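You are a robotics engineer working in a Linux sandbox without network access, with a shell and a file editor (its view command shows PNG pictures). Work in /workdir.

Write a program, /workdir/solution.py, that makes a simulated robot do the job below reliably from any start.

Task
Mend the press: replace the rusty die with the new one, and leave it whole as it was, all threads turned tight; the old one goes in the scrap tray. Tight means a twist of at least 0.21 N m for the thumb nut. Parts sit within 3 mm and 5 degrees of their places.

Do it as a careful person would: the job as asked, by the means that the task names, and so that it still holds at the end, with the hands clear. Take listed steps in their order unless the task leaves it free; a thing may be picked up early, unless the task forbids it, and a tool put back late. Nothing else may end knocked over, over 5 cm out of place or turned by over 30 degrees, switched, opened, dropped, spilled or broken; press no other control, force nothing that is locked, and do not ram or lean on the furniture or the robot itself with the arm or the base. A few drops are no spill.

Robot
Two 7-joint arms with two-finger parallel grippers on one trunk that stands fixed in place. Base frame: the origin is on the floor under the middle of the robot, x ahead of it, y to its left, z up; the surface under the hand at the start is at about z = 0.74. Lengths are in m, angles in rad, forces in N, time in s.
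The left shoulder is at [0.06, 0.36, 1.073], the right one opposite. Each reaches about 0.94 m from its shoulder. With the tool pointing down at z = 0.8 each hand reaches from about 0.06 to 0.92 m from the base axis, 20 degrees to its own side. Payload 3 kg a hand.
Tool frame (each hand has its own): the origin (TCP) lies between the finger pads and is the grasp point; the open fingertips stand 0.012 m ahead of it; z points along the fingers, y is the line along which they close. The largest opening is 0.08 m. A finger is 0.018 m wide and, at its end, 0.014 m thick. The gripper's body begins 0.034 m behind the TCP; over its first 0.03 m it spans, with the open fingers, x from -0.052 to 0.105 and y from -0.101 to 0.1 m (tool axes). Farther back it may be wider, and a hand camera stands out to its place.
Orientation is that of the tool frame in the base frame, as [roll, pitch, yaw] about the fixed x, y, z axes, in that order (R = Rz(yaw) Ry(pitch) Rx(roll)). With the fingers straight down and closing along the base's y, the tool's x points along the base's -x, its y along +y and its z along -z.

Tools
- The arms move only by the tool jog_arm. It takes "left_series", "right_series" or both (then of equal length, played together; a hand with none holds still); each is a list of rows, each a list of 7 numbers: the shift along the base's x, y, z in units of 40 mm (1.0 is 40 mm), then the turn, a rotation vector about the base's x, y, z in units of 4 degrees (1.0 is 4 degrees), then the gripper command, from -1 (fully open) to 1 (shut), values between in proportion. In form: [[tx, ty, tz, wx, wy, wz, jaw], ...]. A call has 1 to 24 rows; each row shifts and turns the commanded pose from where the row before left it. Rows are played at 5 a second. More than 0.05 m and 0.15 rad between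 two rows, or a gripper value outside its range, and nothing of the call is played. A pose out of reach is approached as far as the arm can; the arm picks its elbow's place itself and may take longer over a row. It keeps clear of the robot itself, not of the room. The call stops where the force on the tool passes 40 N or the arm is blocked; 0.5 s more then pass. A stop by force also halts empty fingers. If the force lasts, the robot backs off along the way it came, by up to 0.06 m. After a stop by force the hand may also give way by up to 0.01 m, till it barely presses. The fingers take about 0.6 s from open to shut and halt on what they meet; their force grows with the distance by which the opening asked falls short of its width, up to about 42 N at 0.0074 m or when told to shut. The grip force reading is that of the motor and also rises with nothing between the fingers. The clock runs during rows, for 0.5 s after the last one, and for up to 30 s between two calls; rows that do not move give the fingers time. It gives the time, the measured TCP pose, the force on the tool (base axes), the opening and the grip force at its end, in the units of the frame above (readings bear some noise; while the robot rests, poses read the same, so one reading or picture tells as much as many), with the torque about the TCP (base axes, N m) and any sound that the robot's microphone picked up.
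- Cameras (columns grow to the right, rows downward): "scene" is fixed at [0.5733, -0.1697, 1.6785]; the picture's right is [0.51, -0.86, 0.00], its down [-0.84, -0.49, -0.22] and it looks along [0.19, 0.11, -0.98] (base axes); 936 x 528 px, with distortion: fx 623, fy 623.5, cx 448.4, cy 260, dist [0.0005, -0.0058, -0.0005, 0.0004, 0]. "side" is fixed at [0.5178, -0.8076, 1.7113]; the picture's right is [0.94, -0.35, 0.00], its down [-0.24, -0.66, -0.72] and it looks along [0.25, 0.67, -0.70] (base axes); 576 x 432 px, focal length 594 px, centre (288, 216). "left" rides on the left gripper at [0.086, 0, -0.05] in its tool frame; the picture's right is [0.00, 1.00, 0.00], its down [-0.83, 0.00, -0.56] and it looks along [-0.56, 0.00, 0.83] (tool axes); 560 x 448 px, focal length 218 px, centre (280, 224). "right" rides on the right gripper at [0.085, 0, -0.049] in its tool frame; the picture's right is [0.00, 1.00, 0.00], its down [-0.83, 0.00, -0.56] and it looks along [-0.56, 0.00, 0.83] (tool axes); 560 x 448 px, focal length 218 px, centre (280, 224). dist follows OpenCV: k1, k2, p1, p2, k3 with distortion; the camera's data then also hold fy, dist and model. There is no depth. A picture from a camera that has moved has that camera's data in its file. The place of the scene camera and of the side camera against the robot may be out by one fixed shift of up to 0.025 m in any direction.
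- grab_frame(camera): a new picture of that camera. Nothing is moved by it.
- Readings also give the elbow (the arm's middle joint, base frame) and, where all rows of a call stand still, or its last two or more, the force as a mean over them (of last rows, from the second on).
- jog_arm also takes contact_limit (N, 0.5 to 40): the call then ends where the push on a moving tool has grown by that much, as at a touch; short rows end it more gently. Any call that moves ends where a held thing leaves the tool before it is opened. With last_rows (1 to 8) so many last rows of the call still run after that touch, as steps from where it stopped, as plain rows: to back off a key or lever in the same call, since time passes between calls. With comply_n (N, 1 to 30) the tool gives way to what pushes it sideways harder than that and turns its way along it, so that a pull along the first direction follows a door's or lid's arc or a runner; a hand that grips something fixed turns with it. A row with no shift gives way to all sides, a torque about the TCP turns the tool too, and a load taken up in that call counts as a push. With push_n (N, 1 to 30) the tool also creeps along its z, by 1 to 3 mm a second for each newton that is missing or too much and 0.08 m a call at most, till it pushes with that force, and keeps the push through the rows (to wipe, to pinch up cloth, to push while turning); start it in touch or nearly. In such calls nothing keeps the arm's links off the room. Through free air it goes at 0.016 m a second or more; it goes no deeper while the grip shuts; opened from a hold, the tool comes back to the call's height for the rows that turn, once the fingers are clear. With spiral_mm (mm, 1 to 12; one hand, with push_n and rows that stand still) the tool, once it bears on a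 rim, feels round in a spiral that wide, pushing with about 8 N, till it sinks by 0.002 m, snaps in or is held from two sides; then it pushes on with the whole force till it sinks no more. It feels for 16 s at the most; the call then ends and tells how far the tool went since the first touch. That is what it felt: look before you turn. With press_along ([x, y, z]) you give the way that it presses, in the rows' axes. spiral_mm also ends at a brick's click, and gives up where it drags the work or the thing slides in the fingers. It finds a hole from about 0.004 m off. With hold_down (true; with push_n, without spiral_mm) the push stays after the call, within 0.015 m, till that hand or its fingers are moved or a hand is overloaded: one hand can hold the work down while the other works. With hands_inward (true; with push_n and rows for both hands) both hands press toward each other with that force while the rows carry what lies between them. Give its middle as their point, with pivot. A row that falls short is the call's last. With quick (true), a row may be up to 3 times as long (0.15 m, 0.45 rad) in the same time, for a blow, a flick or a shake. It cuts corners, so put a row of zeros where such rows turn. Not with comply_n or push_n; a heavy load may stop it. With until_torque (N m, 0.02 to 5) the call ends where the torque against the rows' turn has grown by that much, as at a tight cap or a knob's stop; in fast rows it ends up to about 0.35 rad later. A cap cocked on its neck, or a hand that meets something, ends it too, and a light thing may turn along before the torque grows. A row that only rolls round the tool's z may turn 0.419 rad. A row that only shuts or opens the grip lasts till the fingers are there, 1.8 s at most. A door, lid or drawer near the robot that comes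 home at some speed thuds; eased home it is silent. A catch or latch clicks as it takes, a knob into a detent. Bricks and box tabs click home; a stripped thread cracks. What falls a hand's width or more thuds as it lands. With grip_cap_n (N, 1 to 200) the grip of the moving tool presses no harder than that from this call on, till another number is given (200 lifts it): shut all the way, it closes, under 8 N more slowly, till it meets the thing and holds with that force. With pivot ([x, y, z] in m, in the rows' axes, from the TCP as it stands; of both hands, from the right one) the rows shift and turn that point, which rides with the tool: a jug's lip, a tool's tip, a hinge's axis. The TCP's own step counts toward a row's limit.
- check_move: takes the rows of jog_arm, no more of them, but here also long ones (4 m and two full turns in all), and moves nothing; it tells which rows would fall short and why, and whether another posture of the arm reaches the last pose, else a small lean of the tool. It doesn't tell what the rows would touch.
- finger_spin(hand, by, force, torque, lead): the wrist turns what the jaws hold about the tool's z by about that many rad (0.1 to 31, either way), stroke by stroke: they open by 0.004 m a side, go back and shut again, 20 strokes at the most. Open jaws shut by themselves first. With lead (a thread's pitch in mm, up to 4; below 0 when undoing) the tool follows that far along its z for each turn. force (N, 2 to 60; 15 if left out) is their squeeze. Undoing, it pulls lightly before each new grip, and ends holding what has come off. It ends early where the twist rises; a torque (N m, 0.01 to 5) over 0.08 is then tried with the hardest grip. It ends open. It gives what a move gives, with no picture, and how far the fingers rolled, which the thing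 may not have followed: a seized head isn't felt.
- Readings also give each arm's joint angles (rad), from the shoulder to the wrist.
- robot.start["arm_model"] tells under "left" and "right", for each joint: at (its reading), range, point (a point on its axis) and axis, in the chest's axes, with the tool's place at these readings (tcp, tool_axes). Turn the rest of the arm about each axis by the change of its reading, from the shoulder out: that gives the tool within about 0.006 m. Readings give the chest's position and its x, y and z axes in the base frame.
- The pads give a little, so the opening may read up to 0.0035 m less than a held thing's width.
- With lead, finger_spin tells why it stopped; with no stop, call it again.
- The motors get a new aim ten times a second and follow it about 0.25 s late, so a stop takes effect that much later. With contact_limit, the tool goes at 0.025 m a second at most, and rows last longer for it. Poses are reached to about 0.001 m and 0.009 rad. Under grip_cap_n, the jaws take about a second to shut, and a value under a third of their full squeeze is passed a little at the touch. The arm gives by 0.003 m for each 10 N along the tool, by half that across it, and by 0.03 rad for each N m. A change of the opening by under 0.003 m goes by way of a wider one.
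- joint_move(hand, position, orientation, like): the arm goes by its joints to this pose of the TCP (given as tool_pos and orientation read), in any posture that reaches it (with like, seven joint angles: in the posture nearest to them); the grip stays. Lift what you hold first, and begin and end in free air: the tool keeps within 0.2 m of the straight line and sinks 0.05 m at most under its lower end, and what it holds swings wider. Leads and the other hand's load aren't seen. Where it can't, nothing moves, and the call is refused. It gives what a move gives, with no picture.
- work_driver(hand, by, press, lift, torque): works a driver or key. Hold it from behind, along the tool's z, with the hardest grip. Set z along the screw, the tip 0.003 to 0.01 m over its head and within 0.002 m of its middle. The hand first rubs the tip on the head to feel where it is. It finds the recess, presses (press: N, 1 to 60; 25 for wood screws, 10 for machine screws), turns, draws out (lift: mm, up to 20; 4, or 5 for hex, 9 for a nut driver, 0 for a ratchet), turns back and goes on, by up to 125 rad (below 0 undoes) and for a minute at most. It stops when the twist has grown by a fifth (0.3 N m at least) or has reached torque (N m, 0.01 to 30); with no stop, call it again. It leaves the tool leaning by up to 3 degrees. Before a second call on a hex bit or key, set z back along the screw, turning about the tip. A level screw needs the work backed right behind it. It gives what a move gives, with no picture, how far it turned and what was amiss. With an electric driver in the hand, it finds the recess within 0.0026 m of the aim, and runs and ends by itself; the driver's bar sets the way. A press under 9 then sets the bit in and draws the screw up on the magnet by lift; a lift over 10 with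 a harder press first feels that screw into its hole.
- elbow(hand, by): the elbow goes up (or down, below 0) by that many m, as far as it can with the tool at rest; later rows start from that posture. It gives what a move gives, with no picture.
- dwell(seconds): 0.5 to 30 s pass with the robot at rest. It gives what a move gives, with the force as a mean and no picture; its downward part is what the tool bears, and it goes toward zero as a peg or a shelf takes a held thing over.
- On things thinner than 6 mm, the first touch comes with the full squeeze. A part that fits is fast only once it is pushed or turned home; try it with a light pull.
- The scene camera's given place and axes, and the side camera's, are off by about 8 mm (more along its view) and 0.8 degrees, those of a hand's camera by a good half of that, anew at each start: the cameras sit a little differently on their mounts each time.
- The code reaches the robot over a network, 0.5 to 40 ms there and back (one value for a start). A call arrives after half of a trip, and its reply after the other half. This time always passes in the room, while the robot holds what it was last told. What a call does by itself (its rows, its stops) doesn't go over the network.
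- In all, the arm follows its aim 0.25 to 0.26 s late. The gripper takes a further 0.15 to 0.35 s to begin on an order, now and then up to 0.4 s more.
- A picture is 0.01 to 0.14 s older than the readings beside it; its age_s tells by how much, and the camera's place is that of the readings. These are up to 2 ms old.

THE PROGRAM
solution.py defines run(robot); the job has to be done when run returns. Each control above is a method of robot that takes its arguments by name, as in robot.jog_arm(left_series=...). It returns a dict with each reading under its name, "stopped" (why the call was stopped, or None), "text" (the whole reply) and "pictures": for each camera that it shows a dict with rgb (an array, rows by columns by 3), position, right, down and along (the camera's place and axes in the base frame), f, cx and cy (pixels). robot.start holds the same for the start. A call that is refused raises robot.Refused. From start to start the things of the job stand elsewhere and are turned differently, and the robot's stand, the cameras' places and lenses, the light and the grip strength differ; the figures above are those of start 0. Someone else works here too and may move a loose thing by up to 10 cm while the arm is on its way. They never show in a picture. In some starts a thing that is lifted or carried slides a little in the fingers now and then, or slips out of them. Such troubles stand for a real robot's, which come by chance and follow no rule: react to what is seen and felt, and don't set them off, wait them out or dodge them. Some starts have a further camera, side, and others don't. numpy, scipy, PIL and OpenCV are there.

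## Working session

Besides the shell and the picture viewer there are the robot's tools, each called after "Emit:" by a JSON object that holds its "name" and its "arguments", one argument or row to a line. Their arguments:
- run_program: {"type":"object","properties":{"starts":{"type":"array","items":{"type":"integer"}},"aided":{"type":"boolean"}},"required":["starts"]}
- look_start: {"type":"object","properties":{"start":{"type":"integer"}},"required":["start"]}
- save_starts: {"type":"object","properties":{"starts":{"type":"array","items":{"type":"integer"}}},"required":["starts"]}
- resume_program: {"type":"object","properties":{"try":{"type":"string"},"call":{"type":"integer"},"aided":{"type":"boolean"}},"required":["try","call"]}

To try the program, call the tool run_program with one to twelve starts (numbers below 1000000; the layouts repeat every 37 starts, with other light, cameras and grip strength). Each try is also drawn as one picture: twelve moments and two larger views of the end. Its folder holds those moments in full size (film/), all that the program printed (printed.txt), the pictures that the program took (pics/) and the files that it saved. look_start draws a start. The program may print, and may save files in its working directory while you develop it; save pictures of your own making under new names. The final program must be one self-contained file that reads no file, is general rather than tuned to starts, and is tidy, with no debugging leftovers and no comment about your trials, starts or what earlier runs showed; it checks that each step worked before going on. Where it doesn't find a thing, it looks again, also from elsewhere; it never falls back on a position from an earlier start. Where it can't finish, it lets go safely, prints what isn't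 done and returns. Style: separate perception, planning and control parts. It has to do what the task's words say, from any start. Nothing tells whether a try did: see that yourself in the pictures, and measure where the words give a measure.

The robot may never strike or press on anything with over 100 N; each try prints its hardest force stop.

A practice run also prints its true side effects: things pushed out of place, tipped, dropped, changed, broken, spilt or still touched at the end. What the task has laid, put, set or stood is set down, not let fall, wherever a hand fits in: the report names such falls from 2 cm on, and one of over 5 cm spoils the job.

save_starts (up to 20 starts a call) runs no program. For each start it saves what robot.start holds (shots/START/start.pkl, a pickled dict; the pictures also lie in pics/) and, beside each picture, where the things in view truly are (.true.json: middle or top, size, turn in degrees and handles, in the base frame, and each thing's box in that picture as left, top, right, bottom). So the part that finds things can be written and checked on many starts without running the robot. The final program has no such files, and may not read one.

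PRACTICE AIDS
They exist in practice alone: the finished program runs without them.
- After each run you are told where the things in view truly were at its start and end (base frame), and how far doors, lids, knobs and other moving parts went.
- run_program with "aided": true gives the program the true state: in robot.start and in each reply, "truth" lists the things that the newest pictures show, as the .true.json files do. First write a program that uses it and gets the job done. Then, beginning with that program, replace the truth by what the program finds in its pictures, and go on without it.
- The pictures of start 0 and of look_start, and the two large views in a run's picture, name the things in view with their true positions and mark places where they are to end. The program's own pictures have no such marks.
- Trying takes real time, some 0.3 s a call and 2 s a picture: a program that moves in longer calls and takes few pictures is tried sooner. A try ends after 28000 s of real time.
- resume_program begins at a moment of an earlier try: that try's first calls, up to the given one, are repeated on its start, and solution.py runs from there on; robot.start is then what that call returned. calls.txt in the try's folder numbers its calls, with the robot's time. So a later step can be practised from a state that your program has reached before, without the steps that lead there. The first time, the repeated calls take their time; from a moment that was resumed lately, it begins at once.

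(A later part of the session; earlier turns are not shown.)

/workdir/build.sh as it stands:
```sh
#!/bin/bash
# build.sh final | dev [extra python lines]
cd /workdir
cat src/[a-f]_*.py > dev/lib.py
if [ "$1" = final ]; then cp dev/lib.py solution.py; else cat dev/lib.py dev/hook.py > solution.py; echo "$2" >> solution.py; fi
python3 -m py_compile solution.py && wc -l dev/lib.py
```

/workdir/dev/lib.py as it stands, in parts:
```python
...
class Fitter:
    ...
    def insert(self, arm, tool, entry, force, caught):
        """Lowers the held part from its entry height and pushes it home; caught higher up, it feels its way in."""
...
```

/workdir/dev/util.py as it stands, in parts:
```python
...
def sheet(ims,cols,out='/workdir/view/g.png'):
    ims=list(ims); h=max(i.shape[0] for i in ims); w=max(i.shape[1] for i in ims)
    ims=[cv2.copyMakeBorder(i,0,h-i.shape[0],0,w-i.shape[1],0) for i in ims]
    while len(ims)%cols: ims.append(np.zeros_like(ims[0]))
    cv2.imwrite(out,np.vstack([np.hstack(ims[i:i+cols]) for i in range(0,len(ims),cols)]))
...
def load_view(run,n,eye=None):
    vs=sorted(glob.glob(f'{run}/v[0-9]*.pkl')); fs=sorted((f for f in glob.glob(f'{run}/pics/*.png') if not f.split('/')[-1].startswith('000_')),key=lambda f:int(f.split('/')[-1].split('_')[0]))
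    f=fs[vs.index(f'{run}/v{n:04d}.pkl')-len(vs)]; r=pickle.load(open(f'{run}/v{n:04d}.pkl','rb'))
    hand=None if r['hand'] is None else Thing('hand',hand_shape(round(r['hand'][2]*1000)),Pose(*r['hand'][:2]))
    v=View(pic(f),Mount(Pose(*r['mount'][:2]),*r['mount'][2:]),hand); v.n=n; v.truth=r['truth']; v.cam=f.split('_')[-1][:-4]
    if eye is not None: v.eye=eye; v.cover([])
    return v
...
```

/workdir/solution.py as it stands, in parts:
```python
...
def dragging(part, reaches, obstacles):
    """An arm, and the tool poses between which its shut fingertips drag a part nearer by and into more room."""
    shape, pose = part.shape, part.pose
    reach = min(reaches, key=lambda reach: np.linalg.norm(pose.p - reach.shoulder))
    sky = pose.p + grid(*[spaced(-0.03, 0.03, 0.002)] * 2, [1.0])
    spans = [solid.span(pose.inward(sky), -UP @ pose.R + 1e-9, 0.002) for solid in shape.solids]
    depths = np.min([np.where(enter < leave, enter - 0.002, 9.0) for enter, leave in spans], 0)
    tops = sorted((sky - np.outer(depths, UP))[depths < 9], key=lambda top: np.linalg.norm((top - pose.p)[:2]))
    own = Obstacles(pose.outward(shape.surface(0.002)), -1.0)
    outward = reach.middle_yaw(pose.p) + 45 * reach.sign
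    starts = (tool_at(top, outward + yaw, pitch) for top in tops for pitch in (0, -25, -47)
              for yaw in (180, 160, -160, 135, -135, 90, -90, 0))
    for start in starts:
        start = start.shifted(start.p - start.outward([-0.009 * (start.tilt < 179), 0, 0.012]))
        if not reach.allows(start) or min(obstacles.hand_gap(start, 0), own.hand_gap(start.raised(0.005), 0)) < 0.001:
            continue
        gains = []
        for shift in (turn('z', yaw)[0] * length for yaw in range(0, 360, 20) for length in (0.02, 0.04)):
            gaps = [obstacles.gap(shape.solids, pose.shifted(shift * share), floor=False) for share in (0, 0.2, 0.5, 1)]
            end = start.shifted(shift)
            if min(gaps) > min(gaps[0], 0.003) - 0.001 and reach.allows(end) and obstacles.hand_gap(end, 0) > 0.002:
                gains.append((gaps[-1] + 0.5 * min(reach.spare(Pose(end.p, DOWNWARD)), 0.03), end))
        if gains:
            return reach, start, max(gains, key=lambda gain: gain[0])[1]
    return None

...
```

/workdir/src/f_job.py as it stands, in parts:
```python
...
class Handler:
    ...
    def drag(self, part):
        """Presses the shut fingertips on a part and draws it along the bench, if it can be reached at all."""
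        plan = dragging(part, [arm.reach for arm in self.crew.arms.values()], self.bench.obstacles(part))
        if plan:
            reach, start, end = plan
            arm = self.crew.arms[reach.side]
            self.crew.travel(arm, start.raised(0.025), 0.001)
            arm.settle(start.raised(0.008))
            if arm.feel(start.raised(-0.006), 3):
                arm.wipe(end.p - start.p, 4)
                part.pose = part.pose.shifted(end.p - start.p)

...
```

```bash
cd /workdir; grep "RESULT\|dragging\|Trace\|Error" runs/023_start28/log.txt| cut -c1-220; grep -n "push_n" runs/023_start28/moves.txt | cut -c1-200 | head -20
```

```text
[21 384s] dragging right thumb nut right [ 0.7092 -0.3136  0.7653] att [  0.   0. 184.] by [0.02 0.   0.  ] 
[32 405s] RESULT right thumb nut 4 [21.  -0.3  0. ] 0.0
[36 411s] dragging right thumb nut right [ 0.7302 -0.3139  0.7653] att [  0.   0. 184.] by [ 0.01   -0.0173  0.    ] 
[47 430s] RESULT right thumb nut 10 [  9.1 -13.8   0. ] 0.0
[51 435s] dragging right thumb nut right [ 0.7393 -0.3277  0.7653] att [  0.   0. 183.] by [ 0.0306 -0.0257  0.    ] 
[60 452s] RESULT right thumb nut 18 [ 32.1 -24.    0. ] 0.0
[64 461s] dragging new die right [ 0.8754 -0.1816  0.781 ] att [  5. -24. 192.] by [-0.02    0.0346  0.    ] (0.7s)
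[73 483s] RESULT new die 4 [-13.6  25.4   0. ] 0.0
[77 493s] dragging new die right [ 0.8617 -0.157   0.781 ] att [  6. -24. 194.] by [-0.0153 -0.0129  0.    ] (0.8s)
[88 520s] RESULT new die 10 [-14.2 -10.9   0. ] 0.0
[92 530s] dragging new die right [ 0.8477 -0.1681  0.781 ] att [  6. -24. 193.] by [-0.0376 -0.0137  0.    ] (0.7s)
[103 554s] RESULT new die 18 [-35.2 -11.6   0. ] 0.0
17:[27 399.5] jog_arm r 15 {'push_n': 4, 'press_along': [0, 0, -1]} [0.7304, -0.3139, 0.7664] [-1.9, 0.0, 4.4] [0.04, 0.06, 0.02] 0.0 33.1 q -0.5 1.0 0.7 1.6 -0.8 0.8 -2.7 
28:[42 424.3] jog_arm r 15 {'push_n': 10, 'press_along': [0, 0, -1]} [0.7412, -0.3286, 0.7663] [-1.3, 1.4, 10.4] [-0.09, 0.1, -0.05] 0.0001 33.3 q -0.6 1.0 0.7 1.6 -0.8 0.9 -2.7 
37:[55 446.7] jog_arm r 15 {'push_n': 18, 'press_along': [0, 0, -1]} [0.7717, -0.3501, 0.7662] [-5.7, 3.3, 17.4] [0.02, 0.24, -0.07] 0.0 22.1 q -0.5 1.1 0.7 1.4 -0.8 0.9 -2.8 
46:[68 476.9] jog_arm r 15 {'push_n': 4, 'press_along': [0, 0, -1]} [0.856, -0.1477, 0.7816] [0.2, -1.5, 3.8] [-0.04, 0.02, -0.06] 0.0 33.3 q -0.1 1.3 0.6 1.1 -1.0 0.6 -2.6 
57:[83 514.4] jog_arm r 15 {'push_n': 10, 'press_along': [0, 0, -1]} [0.8487, -0.1679, 0.7817] [3.7, 3.1, 9.3] [0.08, 0.0, -0.03] 0.0003 21.7 q -0.2 1.2 0.6 1.2 -1.0 0.5 -2.6 
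68:[98 548.3] jog_arm r 15 {'push_n': 18, 'press_along': [0, 0, -1]} [0.8141, -0.1789, 0.7818] [5.1, 1.7, 18.7] [0.05, -0.03, 0.01] 0.0 32.9 q -0.2 1.1 0.5 1.4 -1.0 0.4 -2.5 
```

```bash
cd /workdir; ./build.sh dev "RESUME='/workdir/runs/020_start28/state0182.pkl'
def EXPERIMENT(job):
    b=job.bench; w=Arm.wipe
    for part in (b.nuts[0], b.new_die):
        for f in (10,18):
            part.sure=False; job.lookout.locate(part); p0=part.pose.p
            Arm.wipe=lambda s,shift,force: w(s,shift,f)
            part.sure=False; job.handler.drag(part); job.handler.recover(); job.lookout.locate(part)
            _log('RESULT',part.name,f,((part.pose.p-p0)*1000).round(1),part.pose.tilt)
"; sed -i 's/for pitch in (0, -25, -47)/for pitch in (-47,)/' solution.py
```

```text
1990 dev/lib.py
```

Emit:
{"name": "resume_program", "arguments": {
  "try": "020_start28",
  "call": 182,
  "aided": true
}}

```text
start 28: the program ran to its end; ended at 471 s after 63 calls; force stops 0; side effects: none; picture: runs/024_start28/film.png
truly, at the start (base frame, m): new die middle [0.878, -0.184, 0.753], turned 57.0 degrees; punch bridge middle [0.768, -0.015, 0.807], turned -90.0 degrees; thumb nut middle [0.768, 0.043, 0.815], turned -90.0 degrees; thumb nut middle [0.768, -0.073, 0.815], turned -90.0 degrees; rusty die middle [0.768, -0.015, 0.765], turned -90.0 degrees; former scrap top [0.828, 0.255, 0.744], turned -90.0 degrees; scrap tray middle [0.828, 0.255, 0.756], turned -90.0 degrees
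truly, at the end (base frame, m): new die middle [0.835, -0.181, 0.753], turned 57.0 degrees; punch bridge middle [0.64, -0.099, 0.773], turned -90.0 degrees; thumb nut middle [0.639, 0.242, 0.747], turned -64.0 degrees; thumb nut middle [0.736, -0.328, 0.747], turned -141.0 degrees; rusty die middle [0.827, 0.256, 0.757], turned -90.0 degrees; former scrap top [0.828, 0.255, 0.744], turned -90.0 degrees; kitting block middle [0.818, -0.265, 0.749], turned -90.0 degrees; press leaflet middle [1.057, -0.023, 0.873], turned -90.0 degrees; parts bin middle [1.093, -0.485, 0.802], turned -87.0 degrees; scrap tray middle [0.828, 0.255, 0.756], turned -90.0 degrees
```

```bash
cd /workdir; grep "RESULT\|dragging\|Trace\|Error" runs/024_start28/log.txt| cut -c1-220; grep -n "push_n" runs/024_start28/moves.txt | cut -c1-200 | head -20
```

```text
[11 364s] dragging right thumb nut right [ 0.7064 -0.3135  0.7681] att [  3. -47. 184.] by [0.02 0.   0.  ] 
[21 386s] RESULT right thumb nut 10 [19.4  1.   0. ] 0.0
[25 392s] dragging right thumb nut right [ 0.7257 -0.3127  0.7681] att [  3. -47. 184.] by [ 0.01   -0.0173  0.    ] 
[36 410s] RESULT right thumb nut 18 [  8.5 -15.3   0. ] 0.0
[40 418s] dragging new die right [ 0.8696 -0.1826  0.7811] att [ 10. -46. 192.] by [-0.0153  0.0129  0.    ] 
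[49 439s] RESULT new die 10 [-3.4  2.1  0. ] 0.0
[53 449s] dragging new die right [ 0.8662 -0.1807  0.7811] att [ 10. -46. 192.] by [-0.04  0.    0.  ] 
[63 471s] RESULT new die 18 [-39.6   1.6   0. ] 0.0
11:[16 380.1] jog_arm r 15 {'push_n': 10, 'press_along': [0, 0, -1]} [0.7266, -0.3136, 0.7687] [-4.2, -1.0, 10.8] [0.1, 0.02, 0.08] 0.0 33.2 q -0.4 0.9 0.5 1.8 -2.7 0.3 -0.8 
22:[31 404.9] jog_arm r 15 {'push_n': 18, 'press_along': [0, 0, -1]} [0.7342, -0.325, 0.7686] [-5.8, 5.1, 18.3] [0.03, 0.06, 0.0] 0.0 33.4 q -0.6 1.0 0.6 1.8 -2.6 0.3 -1.1 
31:[44 432.4] jog_arm r 15 {'push_n': 10, 'press_along': [0, 0, -1]} [0.8561, -0.1714, 0.7821] [-1.3, -2.5, 10.5] [-0.17, -0.01, -0.03] 0.0001 22.3 q 0.1 1.2 -0.1 1.1 -1.4 -0.1 -1.7 
41:[58 464.0] jog_arm r 15 {'push_n': 18, 'press_along': [0, 0, -1]} [0.8294, -0.1797, 0.7815] [1.8, -0.4, 17.5] [0.09, -0.01, 0.02] 0.0001 33.2 q 0.5 1.2 -0.7 1.3 -1.0 -0.4 -1.6 
```

```bash
cd /workdir; sed -i 's/arm.wipe(end.p - start.p, 4)/arm.wipe(end.p - start.p, 18)/' src/f_job.py; ./build.sh dev ""
```

```text
1990 dev/lib.py
```

Emit:
{"name": "run_program", "arguments": {
  "starts": [11,14,15,16,17,18,19,20,21,25,27,29],
  "aided": true
}}

```text
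start 11: the program ran to its end; ended at 651 s after 351 calls; force stops 0; side effects: none; picture: runs/025_start11/film.png
truly, at the start (base frame, m): new die middle [0.746, -0.08, 0.753], turned -129.0 degrees; punch bridge middle [0.768, 0.085, 0.807], turned -90.0 degrees; thumb nut middle [0.768, 0.143, 0.815], turned -90.0 degrees; thumb nut middle [0.768, 0.027, 0.815], turned -90.0 degrees; rusty die middle [0.768, 0.085, 0.765], turned -90.0 degrees; former scrap top [0.828, 0.355, 0.744], turned -90.0 degrees; scrap tray middle [0.828, 0.355, 0.756], turned -90.0 degrees
truly, at the end (base frame, m): new die middle [0.768, 0.084, 0.765], turned 90.0 degrees; punch bridge middle [0.768, 0.085, 0.807], turned -90.0 degrees; thumb nut middle [0.768, 0.143, 0.815], turned -101.0 degrees; thumb nut middle [0.768, 0.027, 0.815], turned -130.0 degrees; rusty die middle [0.829, 0.355, 0.757], turned -90.0 degrees; former scrap top [0.828, 0.355, 0.744], turned -90.0 degrees; scrap tray middle [0.828, 0.355, 0.756], turned -90.0 degrees
Done: the new die is in, both nuts are tight, and the rusty die is in the scrap tray.

start 14: the program ran to its end; ended at 676 s after 371 calls; force stops 0; side effects: none; picture: runs/025_start14/film.png
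truly, at the start (base frame, m): new die middle [0.829, -0.144, 0.753], turned -166.0 degrees; punch bridge middle [0.768, -0.015, 0.807], turned -90.0 degrees; thumb nut middle [0.768, 0.043, 0.815], turned -90.0 degrees; thumb nut middle [0.768, -0.073, 0.815], turned -90.0 degrees; rusty die middle [0.768, -0.015, 0.765], turned -90.0 degrees; former scrap top [0.828, 0.255, 0.744], turned -90.0 degrees; kitting block middle [0.818, -0.265, 0.749], turned -90.0 degrees
truly, at the end (base frame, m): new die middle [0.768, -0.015, 0.765], turned -90.0 degrees; punch bridge middle [0.768, -0.015, 0.807], turned -90.0 degrees; thumb nut middle [0.768, 0.043, 0.815], turned -59.0 degrees; thumb nut middle [0.768, -0.073, 0.815], turned -172.0 degrees; rusty die middle [0.828, 0.255, 0.757], turned -91.0 degrees; former scrap top [0.828, 0.255, 0.744], turned -90.0 degrees
Done: the new die is in, both nuts are tight, and the rusty die is in the scrap tray.

start 15: the program ran to its end; ended at 680 s after 385 calls; force stops 0; side effects: none; picture: runs/025_start15/film.png
truly, at the start (base frame, m): new die middle [0.883, -0.303, 0.753], turned -46.0 degrees; punch bridge middle [0.768, -0.015, 0.807], turned -90.0 degrees; thumb nut middle [0.768, 0.043, 0.815], turned -90.0 degrees; thumb nut middle [0.768, -0.073, 0.815], turned -90.0 degrees; rusty die middle [0.768, -0.015, 0.765], turned -90.0 degrees; former scrap top [0.828, 0.255, 0.744], turned -90.0 degrees; kitting block middle [0.818, -0.265, 0.749], turned -90.0 degrees
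truly, at the end (base frame, m): new die middle [0.768, -0.015, 0.765], turned -90.0 degrees; punch bridge middle [0.768, -0.015, 0.807], turned -90.0 degrees; thumb nut middle [0.768, 0.043, 0.815], turned -29.0 degrees; thumb nut middle [0.768, -0.073, 0.815], turned -125.0 degrees; rusty die middle [0.826, 0.255, 0.757], turned -90.0 degrees; former scrap top [0.828, 0.255, 0.744], turned -90.0 degrees
Done: the new die is in, both nuts are tight, and the rusty die is in the scrap tray.

start 16: the program ran to its end; ended at 672 s after 373 calls; force stops 0; side effects: none; picture: runs/025_start16/film.png
truly, at the start (base frame, m): new die middle [0.773, -0.344, 0.753], turned -4.0 degrees; punch bridge middle [0.768, -0.015, 0.807], turned -90.0 degrees; thumb nut middle [0.768, 0.043, 0.815], turned -90.0 degrees; thumb nut middle [0.768, -0.073, 0.815], turned -90.0 degrees; rusty die middle [0.768, -0.015, 0.765], turned -90.0 degrees; former scrap top [0.828, 0.255, 0.744], turned -90.0 degrees; scrap tray middle [0.828, 0.255, 0.756], turned -90.0 degrees
truly, at the end (base frame, m): punch bridge middle [0.768, -0.015, 0.807], turned -90.0 degrees; thumb nut middle [0.768, 0.043, 0.815], turned -7.0 degrees; thumb nut middle [0.768, -0.073, 0.815], turned -148.0 degrees; rusty die middle [0.828, 0.255, 0.757], turned -90.0 degrees; former scrap top [0.828, 0.255, 0.744], turned -90.0 degrees
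Trouble: the new die slipped out of the fingers.
Done: the new die is in, both nuts are tight, and the rusty die is in the scrap tray.

start 17: the program did not end by itself; ended at 51 s after 26 calls; force stops 0; side effects: none; picture: runs/025_start17/film.png
truly, at the start (base frame, m): new die middle [0.685, 0.025, 0.753], turned 45.0 degrees; punch bridge middle [0.768, -0.015, 0.807], turned -90.0 degrees; thumb nut middle [0.768, 0.043, 0.815], turned -90.0 degrees; thumb nut middle [0.768, -0.073, 0.815], turned -90.0 degrees; rusty die middle [0.768, -0.015, 0.765], turned -90.0 degrees; former scrap top [0.828, 0.255, 0.744], turned -90.0 degrees; kitting block middle [0.818, -0.265, 0.749], turned -90.0 degrees; scrap tray middle [0.828, 0.255, 0.756], turned -90.0 degrees
truly, at the end (base frame, m): new die middle [0.685, 0.025, 0.753], turned 45.0 degrees; punch bridge middle [0.768, -0.015, 0.807], turned -90.0 degrees; thumb nut middle [0.768, 0.043, 0.815], turned -90.0 degrees; thumb nut middle [0.768, -0.073, 0.815], turned -90.0 degrees; rusty die middle [0.768, -0.015, 0.765], turned -90.0 degrees; former scrap top [0.828, 0.255, 0.744], turned -90.0 degrees; press leaflet middle [1.011, -0.07, 0.873], turned -94.0 degrees; scrap tray middle [0.828, 0.255, 0.756], turned -90.0 degrees; kitting block middle [0.818, -0.265, 0.749], turned -90.0 degrees

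start 18: the program ran to its end; ended at 687 s after 370 calls; force stops 0; side effects: none; picture: runs/025_start18/film.png
truly, at the start (base frame, m): new die middle [0.727, -0.187, 0.753], turned -5.0 degrees; punch bridge middle [0.768, -0.015, 0.807], turned -90.0 degrees; thumb nut middle [0.768, 0.043, 0.815], turned -90.0 degrees; thumb nut middle [0.768, -0.073, 0.815], turned -90.0 degrees; rusty die middle [0.768, -0.015, 0.765], turned -90.0 degrees; former scrap top [0.828, 0.255, 0.744], turned -90.0 degrees; kitting block middle [0.791, -0.239, 0.749], turned -77.0 degrees; scrap tray middle [0.828, 0.255, 0.756], turned -90.0 degrees
truly, at the end (base frame, m): new die middle [0.768, -0.015, 0.765], turned 90.0 degrees; punch bridge middle [0.768, -0.016, 0.807], turned -90.0 degrees; thumb nut middle [0.768, 0.043, 0.815], turned 177.0 degrees; thumb nut middle [0.768, -0.073, 0.815], turned -109.0 degrees; rusty die middle [0.826, 0.255, 0.757], turned -90.0 degrees; former scrap top [0.828, 0.255, 0.744], turned -90.0 degrees
Done: the new die is in, both nuts are tight, and the rusty die is in the scrap tray.

start 19: the program ran to its end; ended at 649 s after 353 calls; force stops 2, the hardest at 40 N; side effects: none; picture: runs/025_start19/film.png
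truly, at the start (base frame, m): new die middle [0.699, -0.208, 0.753], turned -165.0 degrees; punch bridge middle [0.768, -0.015, 0.807], turned -90.0 degrees; thumb nut middle [0.768, 0.043, 0.815], turned -90.0 degrees; thumb nut middle [0.768, -0.073, 0.815], turned -90.0 degrees; rusty die middle [0.768, -0.015, 0.765], turned -90.0 degrees; former scrap top [0.828, 0.255, 0.744], turned -90.0 degrees; scrap tray middle [0.828, 0.255, 0.756], turned -90.0 degrees; kitting block middle [0.818, -0.265, 0.749], turned -90.0 degrees
truly, at the end (base frame, m): new die middle [0.768, -0.015, 0.765], turned -90.0 degrees; punch bridge middle [0.768, -0.015, 0.807], turned -90.0 degrees; thumb nut middle [0.768, 0.043, 0.815], turned 88.0 degrees; thumb nut middle [0.768, -0.073, 0.815], turned -143.0 degrees; rusty die middle [0.827, 0.257, 0.757], turned -90.0 degrees; former scrap top [0.828, 0.255, 0.744], turned -90.0 degrees
Done: the new die is in, both nuts are tight, and the rusty die is in the scrap tray.

start 20: the program ran to its end; ended at 621 s after 331 calls; force stops 0; side effects: none; picture: runs/025_start20/film.png
truly, at the start (base frame, m): new die middle [0.725, -0.204, 0.753], turned -14.0 degrees; punch bridge middle [0.768, -0.015, 0.807], turned -90.0 degrees; thumb nut middle [0.768, 0.043, 0.815], turned -90.0 degrees; thumb nut middle [0.768, -0.073, 0.815], turned -90.0 degrees; rusty die middle [0.768, -0.015, 0.765], turned -90.0 degrees; former scrap top [0.828, 0.255, 0.744], turned -90.0 degrees
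truly, at the end (base frame, m): new die middle [0.768, -0.015, 0.765], turned 90.0 degrees; punch bridge middle [0.768, -0.015, 0.807], turned -90.0 degrees; thumb nut middle [0.768, 0.043, 0.815], turned -12.0 degrees; thumb nut middle [0.768, -0.073, 0.815], turned -77.0 degrees; rusty die middle [0.828, 0.256, 0.757], turned -111.0 degrees; former scrap top [0.828, 0.255, 0.744], turned -90.0 degrees
Done: the new die is in, both nuts are tight, and the rusty die is in the scrap tray.

start 21: the program ran to its end; ended at 640 s after 355 calls; force stops 0; side effects: none; picture: runs/025_start21/film.png
truly, at the start (base frame, m): new die middle [0.691, -0.169, 0.753], turned 145.0 degrees; punch bridge middle [0.768, -0.115, 0.807], turned -90.0 degrees; thumb nut middle [0.768, -0.057, 0.815], turned -90.0 degrees; thumb nut middle [0.768, -0.173, 0.815], turned -90.0 degrees; rusty die middle [0.768, -0.115, 0.765], turned -90.0 degrees; former scrap top [0.828, 0.155, 0.744], turned -90.0 degrees; scrap tray middle [0.828, 0.155, 0.756], turned -90.0 degrees; kitting block middle [0.818, -0.365, 0.749], turned -90.0 degrees
truly, at the end (base frame, m): new die middle [0.768, -0.116, 0.765], turned 90.0 degrees; punch bridge middle [0.768, -0.115, 0.807], turned -90.0 degrees; thumb nut middle [0.768, -0.057, 0.815], turned 176.0 degrees; thumb nut middle [0.768, -0.173, 0.815], turned -43.0 degrees; rusty die middle [0.828, 0.156, 0.757], turned -90.0 degrees; former scrap top [0.828, 0.155, 0.744], turned -90.0 degrees; kitting block middle [0.818, -0.365, 0.749], turned -90.0 degrees
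Done: the new die is in, both nuts are tight, and the rusty die is in the scrap tray.

start 25: the program ran to its end; ended at 681 s after 374 calls; force stops 0; side effects: none; picture: runs/025_start25/film.png
truly, at the start (base frame, m): new die middle [0.851, 0.02, 0.753], turned -91.0 degrees; punch bridge middle [0.768, -0.015, 0.807], turned -90.0 degrees; thumb nut middle [0.768, 0.043, 0.815], turned -90.0 degrees; thumb nut middle [0.768, -0.073, 0.815], turned -90.0 degrees; rusty die middle [0.768, -0.015, 0.765], turned -90.0 degrees; former scrap top [0.828, 0.255, 0.744], turned -90.0 degrees; kitting block middle [0.818, -0.265, 0.749], turned -90.0 degrees; scrap tray middle [0.828, 0.255, 0.756], turned -90.0 degrees
truly, at the end (base frame, m): new die middle [0.768, -0.015, 0.765], turned -90.0 degrees; punch bridge middle [0.768, -0.015, 0.807], turned -90.0 degrees; thumb nut middle [0.768, 0.043, 0.815], turned -86.0 degrees; thumb nut middle [0.768, -0.073, 0.815], turned -106.0 degrees; rusty die middle [0.827, 0.258, 0.757], turned -90.0 degrees; former scrap top [0.828, 0.255, 0.744], turned -90.0 degrees
Done: the new die is in, both nuts are tight, and the rusty die is in the scrap tray.

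start 27: the program ran to its end; ended at 816 s after 439 calls; force stops 0; side effects: none; picture: runs/025_start27/film.png
truly, at the start (base frame, m): new die middle [0.676, -0.101, 0.753], turned -151.0 degrees; punch bridge middle [0.768, -0.015, 0.807], turned -90.0 degrees; thumb nut middle [0.768, 0.043, 0.815], turned -90.0 degrees; thumb nut middle [0.768, -0.073, 0.815], turned -90.0 degrees; rusty die middle [0.768, -0.015, 0.765], turned -90.0 degrees; former scrap top [0.828, 0.255, 0.744], turned -90.0 degrees; kitting block middle [0.818, -0.265, 0.749], turned -90.0 degrees; scrap tray middle [0.828, 0.255, 0.756], turned -90.0 degrees
truly, at the end (base frame, m): new die middle [0.768, -0.015, 0.765], turned -90.0 degrees; punch bridge middle [0.768, -0.015, 0.807], turned -90.0 degrees; thumb nut middle [0.768, 0.043, 0.815], turned -115.0 degrees; thumb nut middle [0.768, -0.073, 0.815], turned -69.0 degrees; rusty die middle [0.839, 0.254, 0.757], turned -103.0 degrees; former scrap top [0.828, 0.255, 0.744], turned -90.0 degrees
Trouble: the rusty die slipped out of the fingers.
Trouble: the left thumb nut slipped out of the fingers.
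Done: the new die is in, both nuts are tight, and the rusty die is in the scrap tray.

start 29: the program ran to its end; ended at 648 s after 365 calls; force stops 0; side effects: none; picture: runs/025_start29/film.png
truly, at the start (base frame, m): new die middle [0.885, -0.254, 0.753], turned 46.0 degrees; punch bridge middle [0.768, -0.015, 0.807], turned -90.0 degrees; thumb nut middle [0.768, 0.043, 0.815], turned -90.0 degrees; thumb nut middle [0.768, -0.073, 0.815], turned -90.0 degrees; rusty die middle [0.768, -0.015, 0.765], turned -90.0 degrees; former scrap top [0.828, 0.255, 0.744], turned -90.0 degrees; scrap tray middle [0.828, 0.255, 0.756], turned -90.0 degrees
truly, at the end (base frame, m): new die middle [0.768, -0.015, 0.765], turned 90.0 degrees; punch bridge middle [0.768, -0.015, 0.807], turned -90.0 degrees; thumb nut middle [0.768, 0.043, 0.815], turned -28.0 degrees; thumb nut middle [0.768, -0.073, 0.815], turned -43.0 degrees; rusty die middle [0.828, 0.255, 0.757], turned -90.0 degrees; former scrap top [0.828, 0.255, 0.744], turned -90.0 degrees
Done: the new die is in, both nuts are tight, and the rusty die is in the scrap tray.
```

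```bash
cd /workdir; cat runs/025_start17/log.txt | cut -c1-200; tail -5 runs/025_start17/printed.txt; ls -la runs/025_start17 | head -30; free -m; cat /sys/fs/cgroup/memory.max /sys/fs/cgroup/memory.events /sys/fs/cgroup/memory.peak 2>/dev/null; grep -n NOTE runs/025_start19/log.txt | cut -c1-330
```

```text
[0 0s] ===== survey [] real 0
[9 16s] find_level press [3] n 1637 0.49 [ 0.7624 -0.0123  0.74  ] 0.2 (3.4s)
[26 51s] find_level press [3] n 529 0.64 [ 0.7662 -0.0152  0.726 ] 0.1 (3.4s)
[26 51s] find_level press [6] n 529 0.68 [ 0.7664 -0.0169  0.7464] -0.1 (3.4s)
[26 51s] find_level press [8] n 529 0.71 [ 0.7783 -0.0052  0.7399] -0.6 (2.9s)
[26 51s] find_level press [9] n 529 0.06 [ 0.7311 -0.0621  0.7474] 7.7 (2.6s)
[26 51s] find_level press [11] n 529 0.77 [ 0.7719 -0.0146  0.7263] -0.1 (2.1s)
[26 51s] find_level press [13] n 529 0.41 [ 0.7697 -0.0137  0.7343] 0.3 (2.3s)
[26 51s] find_level press [15] n 529 0.31 [ 0.7662 -0.0212  0.7406] -1.0 (2.6s)
[26 51s] find_level press [17] n 529 0.26 [ 0.7647 -0.014   0.7381] -3.9 (2.4s)
[26 51s] find_level press [20] n 529 0.52 [ 0.7676 -0.018   0.7458] -0.0 (2.3s)
[26 51s] find_level press [22] n 529 0.64 [ 0.7651 -0.0147  0.7449] -0.1 (2.4s)
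[26 51s] find_level press [24] n 529 0.57 [ 0.7688 -0.0179  0.7445] -0.0 (2.5s)
total 1340
drwxr-xr-x  4 agent agent    4096 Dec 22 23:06 .
drwxr-xr-x 57 agent agent    4096 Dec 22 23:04 ..
-rw-r--r--  1 agent agent     491 Jan  1  1970 calls.txt
drwxr-xr-x  2 agent agent    4096 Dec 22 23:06 film
-rw-r--r--  1 agent agent 1180562 Jan  1  1970 film.png
-rw-r--r--  1 agent agent     981 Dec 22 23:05 log.txt
-rw-r--r--  1 agent agent    1801 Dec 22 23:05 moves.txt
drwxr-xr-x  2 agent agent    4096 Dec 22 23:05 pics
-rw-r--r--  1 agent agent       0 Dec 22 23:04 printed.txt
-rw-r--r--  1 agent agent  105969 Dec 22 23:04 solution.py
-rw-r--r--  1 agent agent     632 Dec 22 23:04 state0000.pkl
-rw-r--r--  1 agent agent    1556 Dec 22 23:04 v0003.pkl
-rw-r--r--  1 agent agent    1559 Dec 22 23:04 v0006.pkl
-rw-r--r--  1 agent agent    1116 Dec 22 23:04 v0008.pkl
-rw-r--r--  1 agent agent    1116 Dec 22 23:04 v0009.pkl
-rw-r--r--  1 agent agent    1683 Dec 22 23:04 v0011.pkl
-rw-r--r--  1 agent agent    1683 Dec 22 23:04 v0013.pkl
-rw-r--r--  1 agent agent    1683 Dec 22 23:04 v0015.pkl
-rw-r--r--  1 agent agent    1683 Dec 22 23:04 v0017.pkl
-rw-r--r--  1 agent agent    1683 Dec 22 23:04 v0020.pkl
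-rw-r--r--  1 agent agent    1683 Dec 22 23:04 v0022.pkl
-rw-r--r--  1 agent agent    1683 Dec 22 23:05 v0024.pkl
-rw-r--r--  1 agent agent    1683 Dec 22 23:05 v0026.pkl
               total        used        free      shared  buff/cache   available
Mem:            3987         348        3550          13         312        3638
Swap:              0           0           0
23:[85 190s]   NOTE jog_arm {'grip_cap_n': 32} stops so far: 1, the hardest at 40 N | stopped in row 1 (left hand): the force on the tool passed its limit at 40 N (the readings are from after the stop); the commanded pose is now the measured one
55:[334 615s]   NOTE jog_arm {} stops so far: 2, the hardest at 40 N | stopped in row 10 (left hand): the force on the tool passed its limit at 40 N (the readings are from after the stop); the commanded pose is now the measured one
```

```bash
cd /workdir; dmesg 2>/dev/null | tail -3; for r in runs/025_start*; do echo -n "${r##*_} "; grep "find_level" $r/log.txt | awk '{for(i=1;i<=NF;i++) if($i=="n"){printf "%s:%s ", substr($4,1,1), $(i+2)}}'; echo; done; grep -h calibrate runs/025_start*/log.txt | cut -c1-90; python3 - <<'EOF'
import sys; sys.path.insert(0,'/workdir/dev')
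from util import *
vs=[load_view('/workdir/runs/025_start17',n) for n in (9,11,13,15,17,20)]
sheet([cv2.resize(np.clip(v.rgb[...,::-1],0,255).astype(np.uint8),(560,448)) for v in vs],3)
EOF
```

```text
start11 p:0.62 p:0.67 p:0.67 p:0.75 p:0.69 p:0.75 p:0.63 p:0.68 p:0.75 p:0.65 p:0.58 p:0.75 p:0.79 t:0.75 b:0.80 
start14 p:0.58 p:0.59 p:0.65 p:0.74 p:0.05 p:0.59 p:0.64 p:0.72 p:0.73 p:0.64 p:0.61 p:0.67 p:0.73 t:0.55 b:0.82 
start15 p:0.61 p:0.62 p:0.65 p:0.72 p:0.62 p:0.73 p:0.60 p:0.63 p:0.60 p:0.73 p:0.61 p:0.42 p:0.74 t:0.59 b:0.77 
start16 p:0.62 p:0.64 p:0.67 p:0.77 p:0.57 p:0.74 p:0.68 p:0.65 p:0.65 p:0.74 p:0.67 p:0.65 p:0.63 t:0.71 b:0.82 
start17 p:0.49 p:0.64 p:0.68 p:0.71 p:0.06 p:0.77 p:0.41 p:0.31 p:0.26 p:0.52 p:0.64 p:0.57 
start18 p:0.61 p:0.62 p:0.64 p:0.72 p:0.65 p:0.73 p:0.66 p:0.65 p:0.63 p:0.72 p:0.47 p:0.40 p:0.71 t:0.74 b:0.77 
start19 p:0.52 p:0.61 p:0.69 p:0.75 p:0.64 p:0.70 p:0.45 p:0.60 p:0.58 p:0.79 p:0.63 p:0.67 p:0.77 t:0.69 b:0.75 
start20 p:0.62 p:0.62 p:0.65 p:0.75 p:0.67 p:0.74 p:0.65 p:0.64 p:0.61 p:0.76 p:0.63 p:0.68 p:0.74 t:0.74 b:0.82 
start21 p:0.62 p:0.64 p:0.67 p:0.73 p:0.69 p:0.60 p:0.67 p:0.72 p:0.76 p:0.76 p:0.55 p:0.53 p:0.71 t:0.70 b:0.78 
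start25 p:0.59 p:0.61 p:0.69 p:0.75 p:0.71 p:0.72 p:0.61 p:0.60 p:0.57 p:0.75 p:0.65 p:0.48 p:0.73 t:0.67 b:0.80 
start27 p:0.60 p:0.61 p:0.68 p:0.75 p:0.64 p:0.71 p:0.63 p:0.60 p:0.58 p:0.75 p:0.64 p:0.42 p:0.74 t:0.69 b:0.79 
start29 p:0.59 p:0.63 p:0.67 p:0.69 p:0.64 p:0.74 p:0.68 p:0.64 p:0.65 p:0.75 p:0.65 p:0.64 p:0.64 t:0.73 b:0.76 
[26 54s] calibrate n 12 press [0.7684 0.0845 0.7397] yaw -0.13 misfit 0.37 left [-0.1 -2.2
[27 53s] calibrate n 11 press [ 0.7683 -0.0151  0.7403] yaw -0.07 misfit 0.25 left [ 1.3 -
[26 52s] calibrate n 11 press [ 0.7682 -0.0154  0.7399] yaw 0.02 misfit 0.16 left [0.2 1.4
[26 50s] calibrate n 12 press [ 0.7684 -0.0156  0.74  ] yaw 0.03 misfit 0.26 left [-0.9 -1
[26 52s] calibrate n 11 press [ 0.7678 -0.0155  0.7393] yaw 0.11 misfit 0.53 left [ 1.6  0
[26 51s] calibrate n 12 press [ 0.7679 -0.0149  0.7389] yaw 0.13 misfit 0.33 left [-3.6  0
[26 52s] calibrate n 12 press [ 0.7679 -0.0151  0.7399] yaw 0.07 misfit 0.22 left [-5.5  1
[27 52s] calibrate n 12 press [ 0.7682 -0.1156  0.7399] yaw -0.00 misfit 0.66 left [0.5 1.
[26 51s] calibrate n 12 press [ 0.7678 -0.0155  0.7394] yaw -0.03 misfit 0.56 left [0.1 1.
[26 51s] calibrate n 11 press [ 0.7681 -0.015   0.7396] yaw 0.08 misfit 0.20 left [-6.9  3
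[26 52s] calibrate n 12 press [ 0.7682 -0.0149  0.7401] yaw 0.04 misfit 0.27 left [-2.4 -4
```

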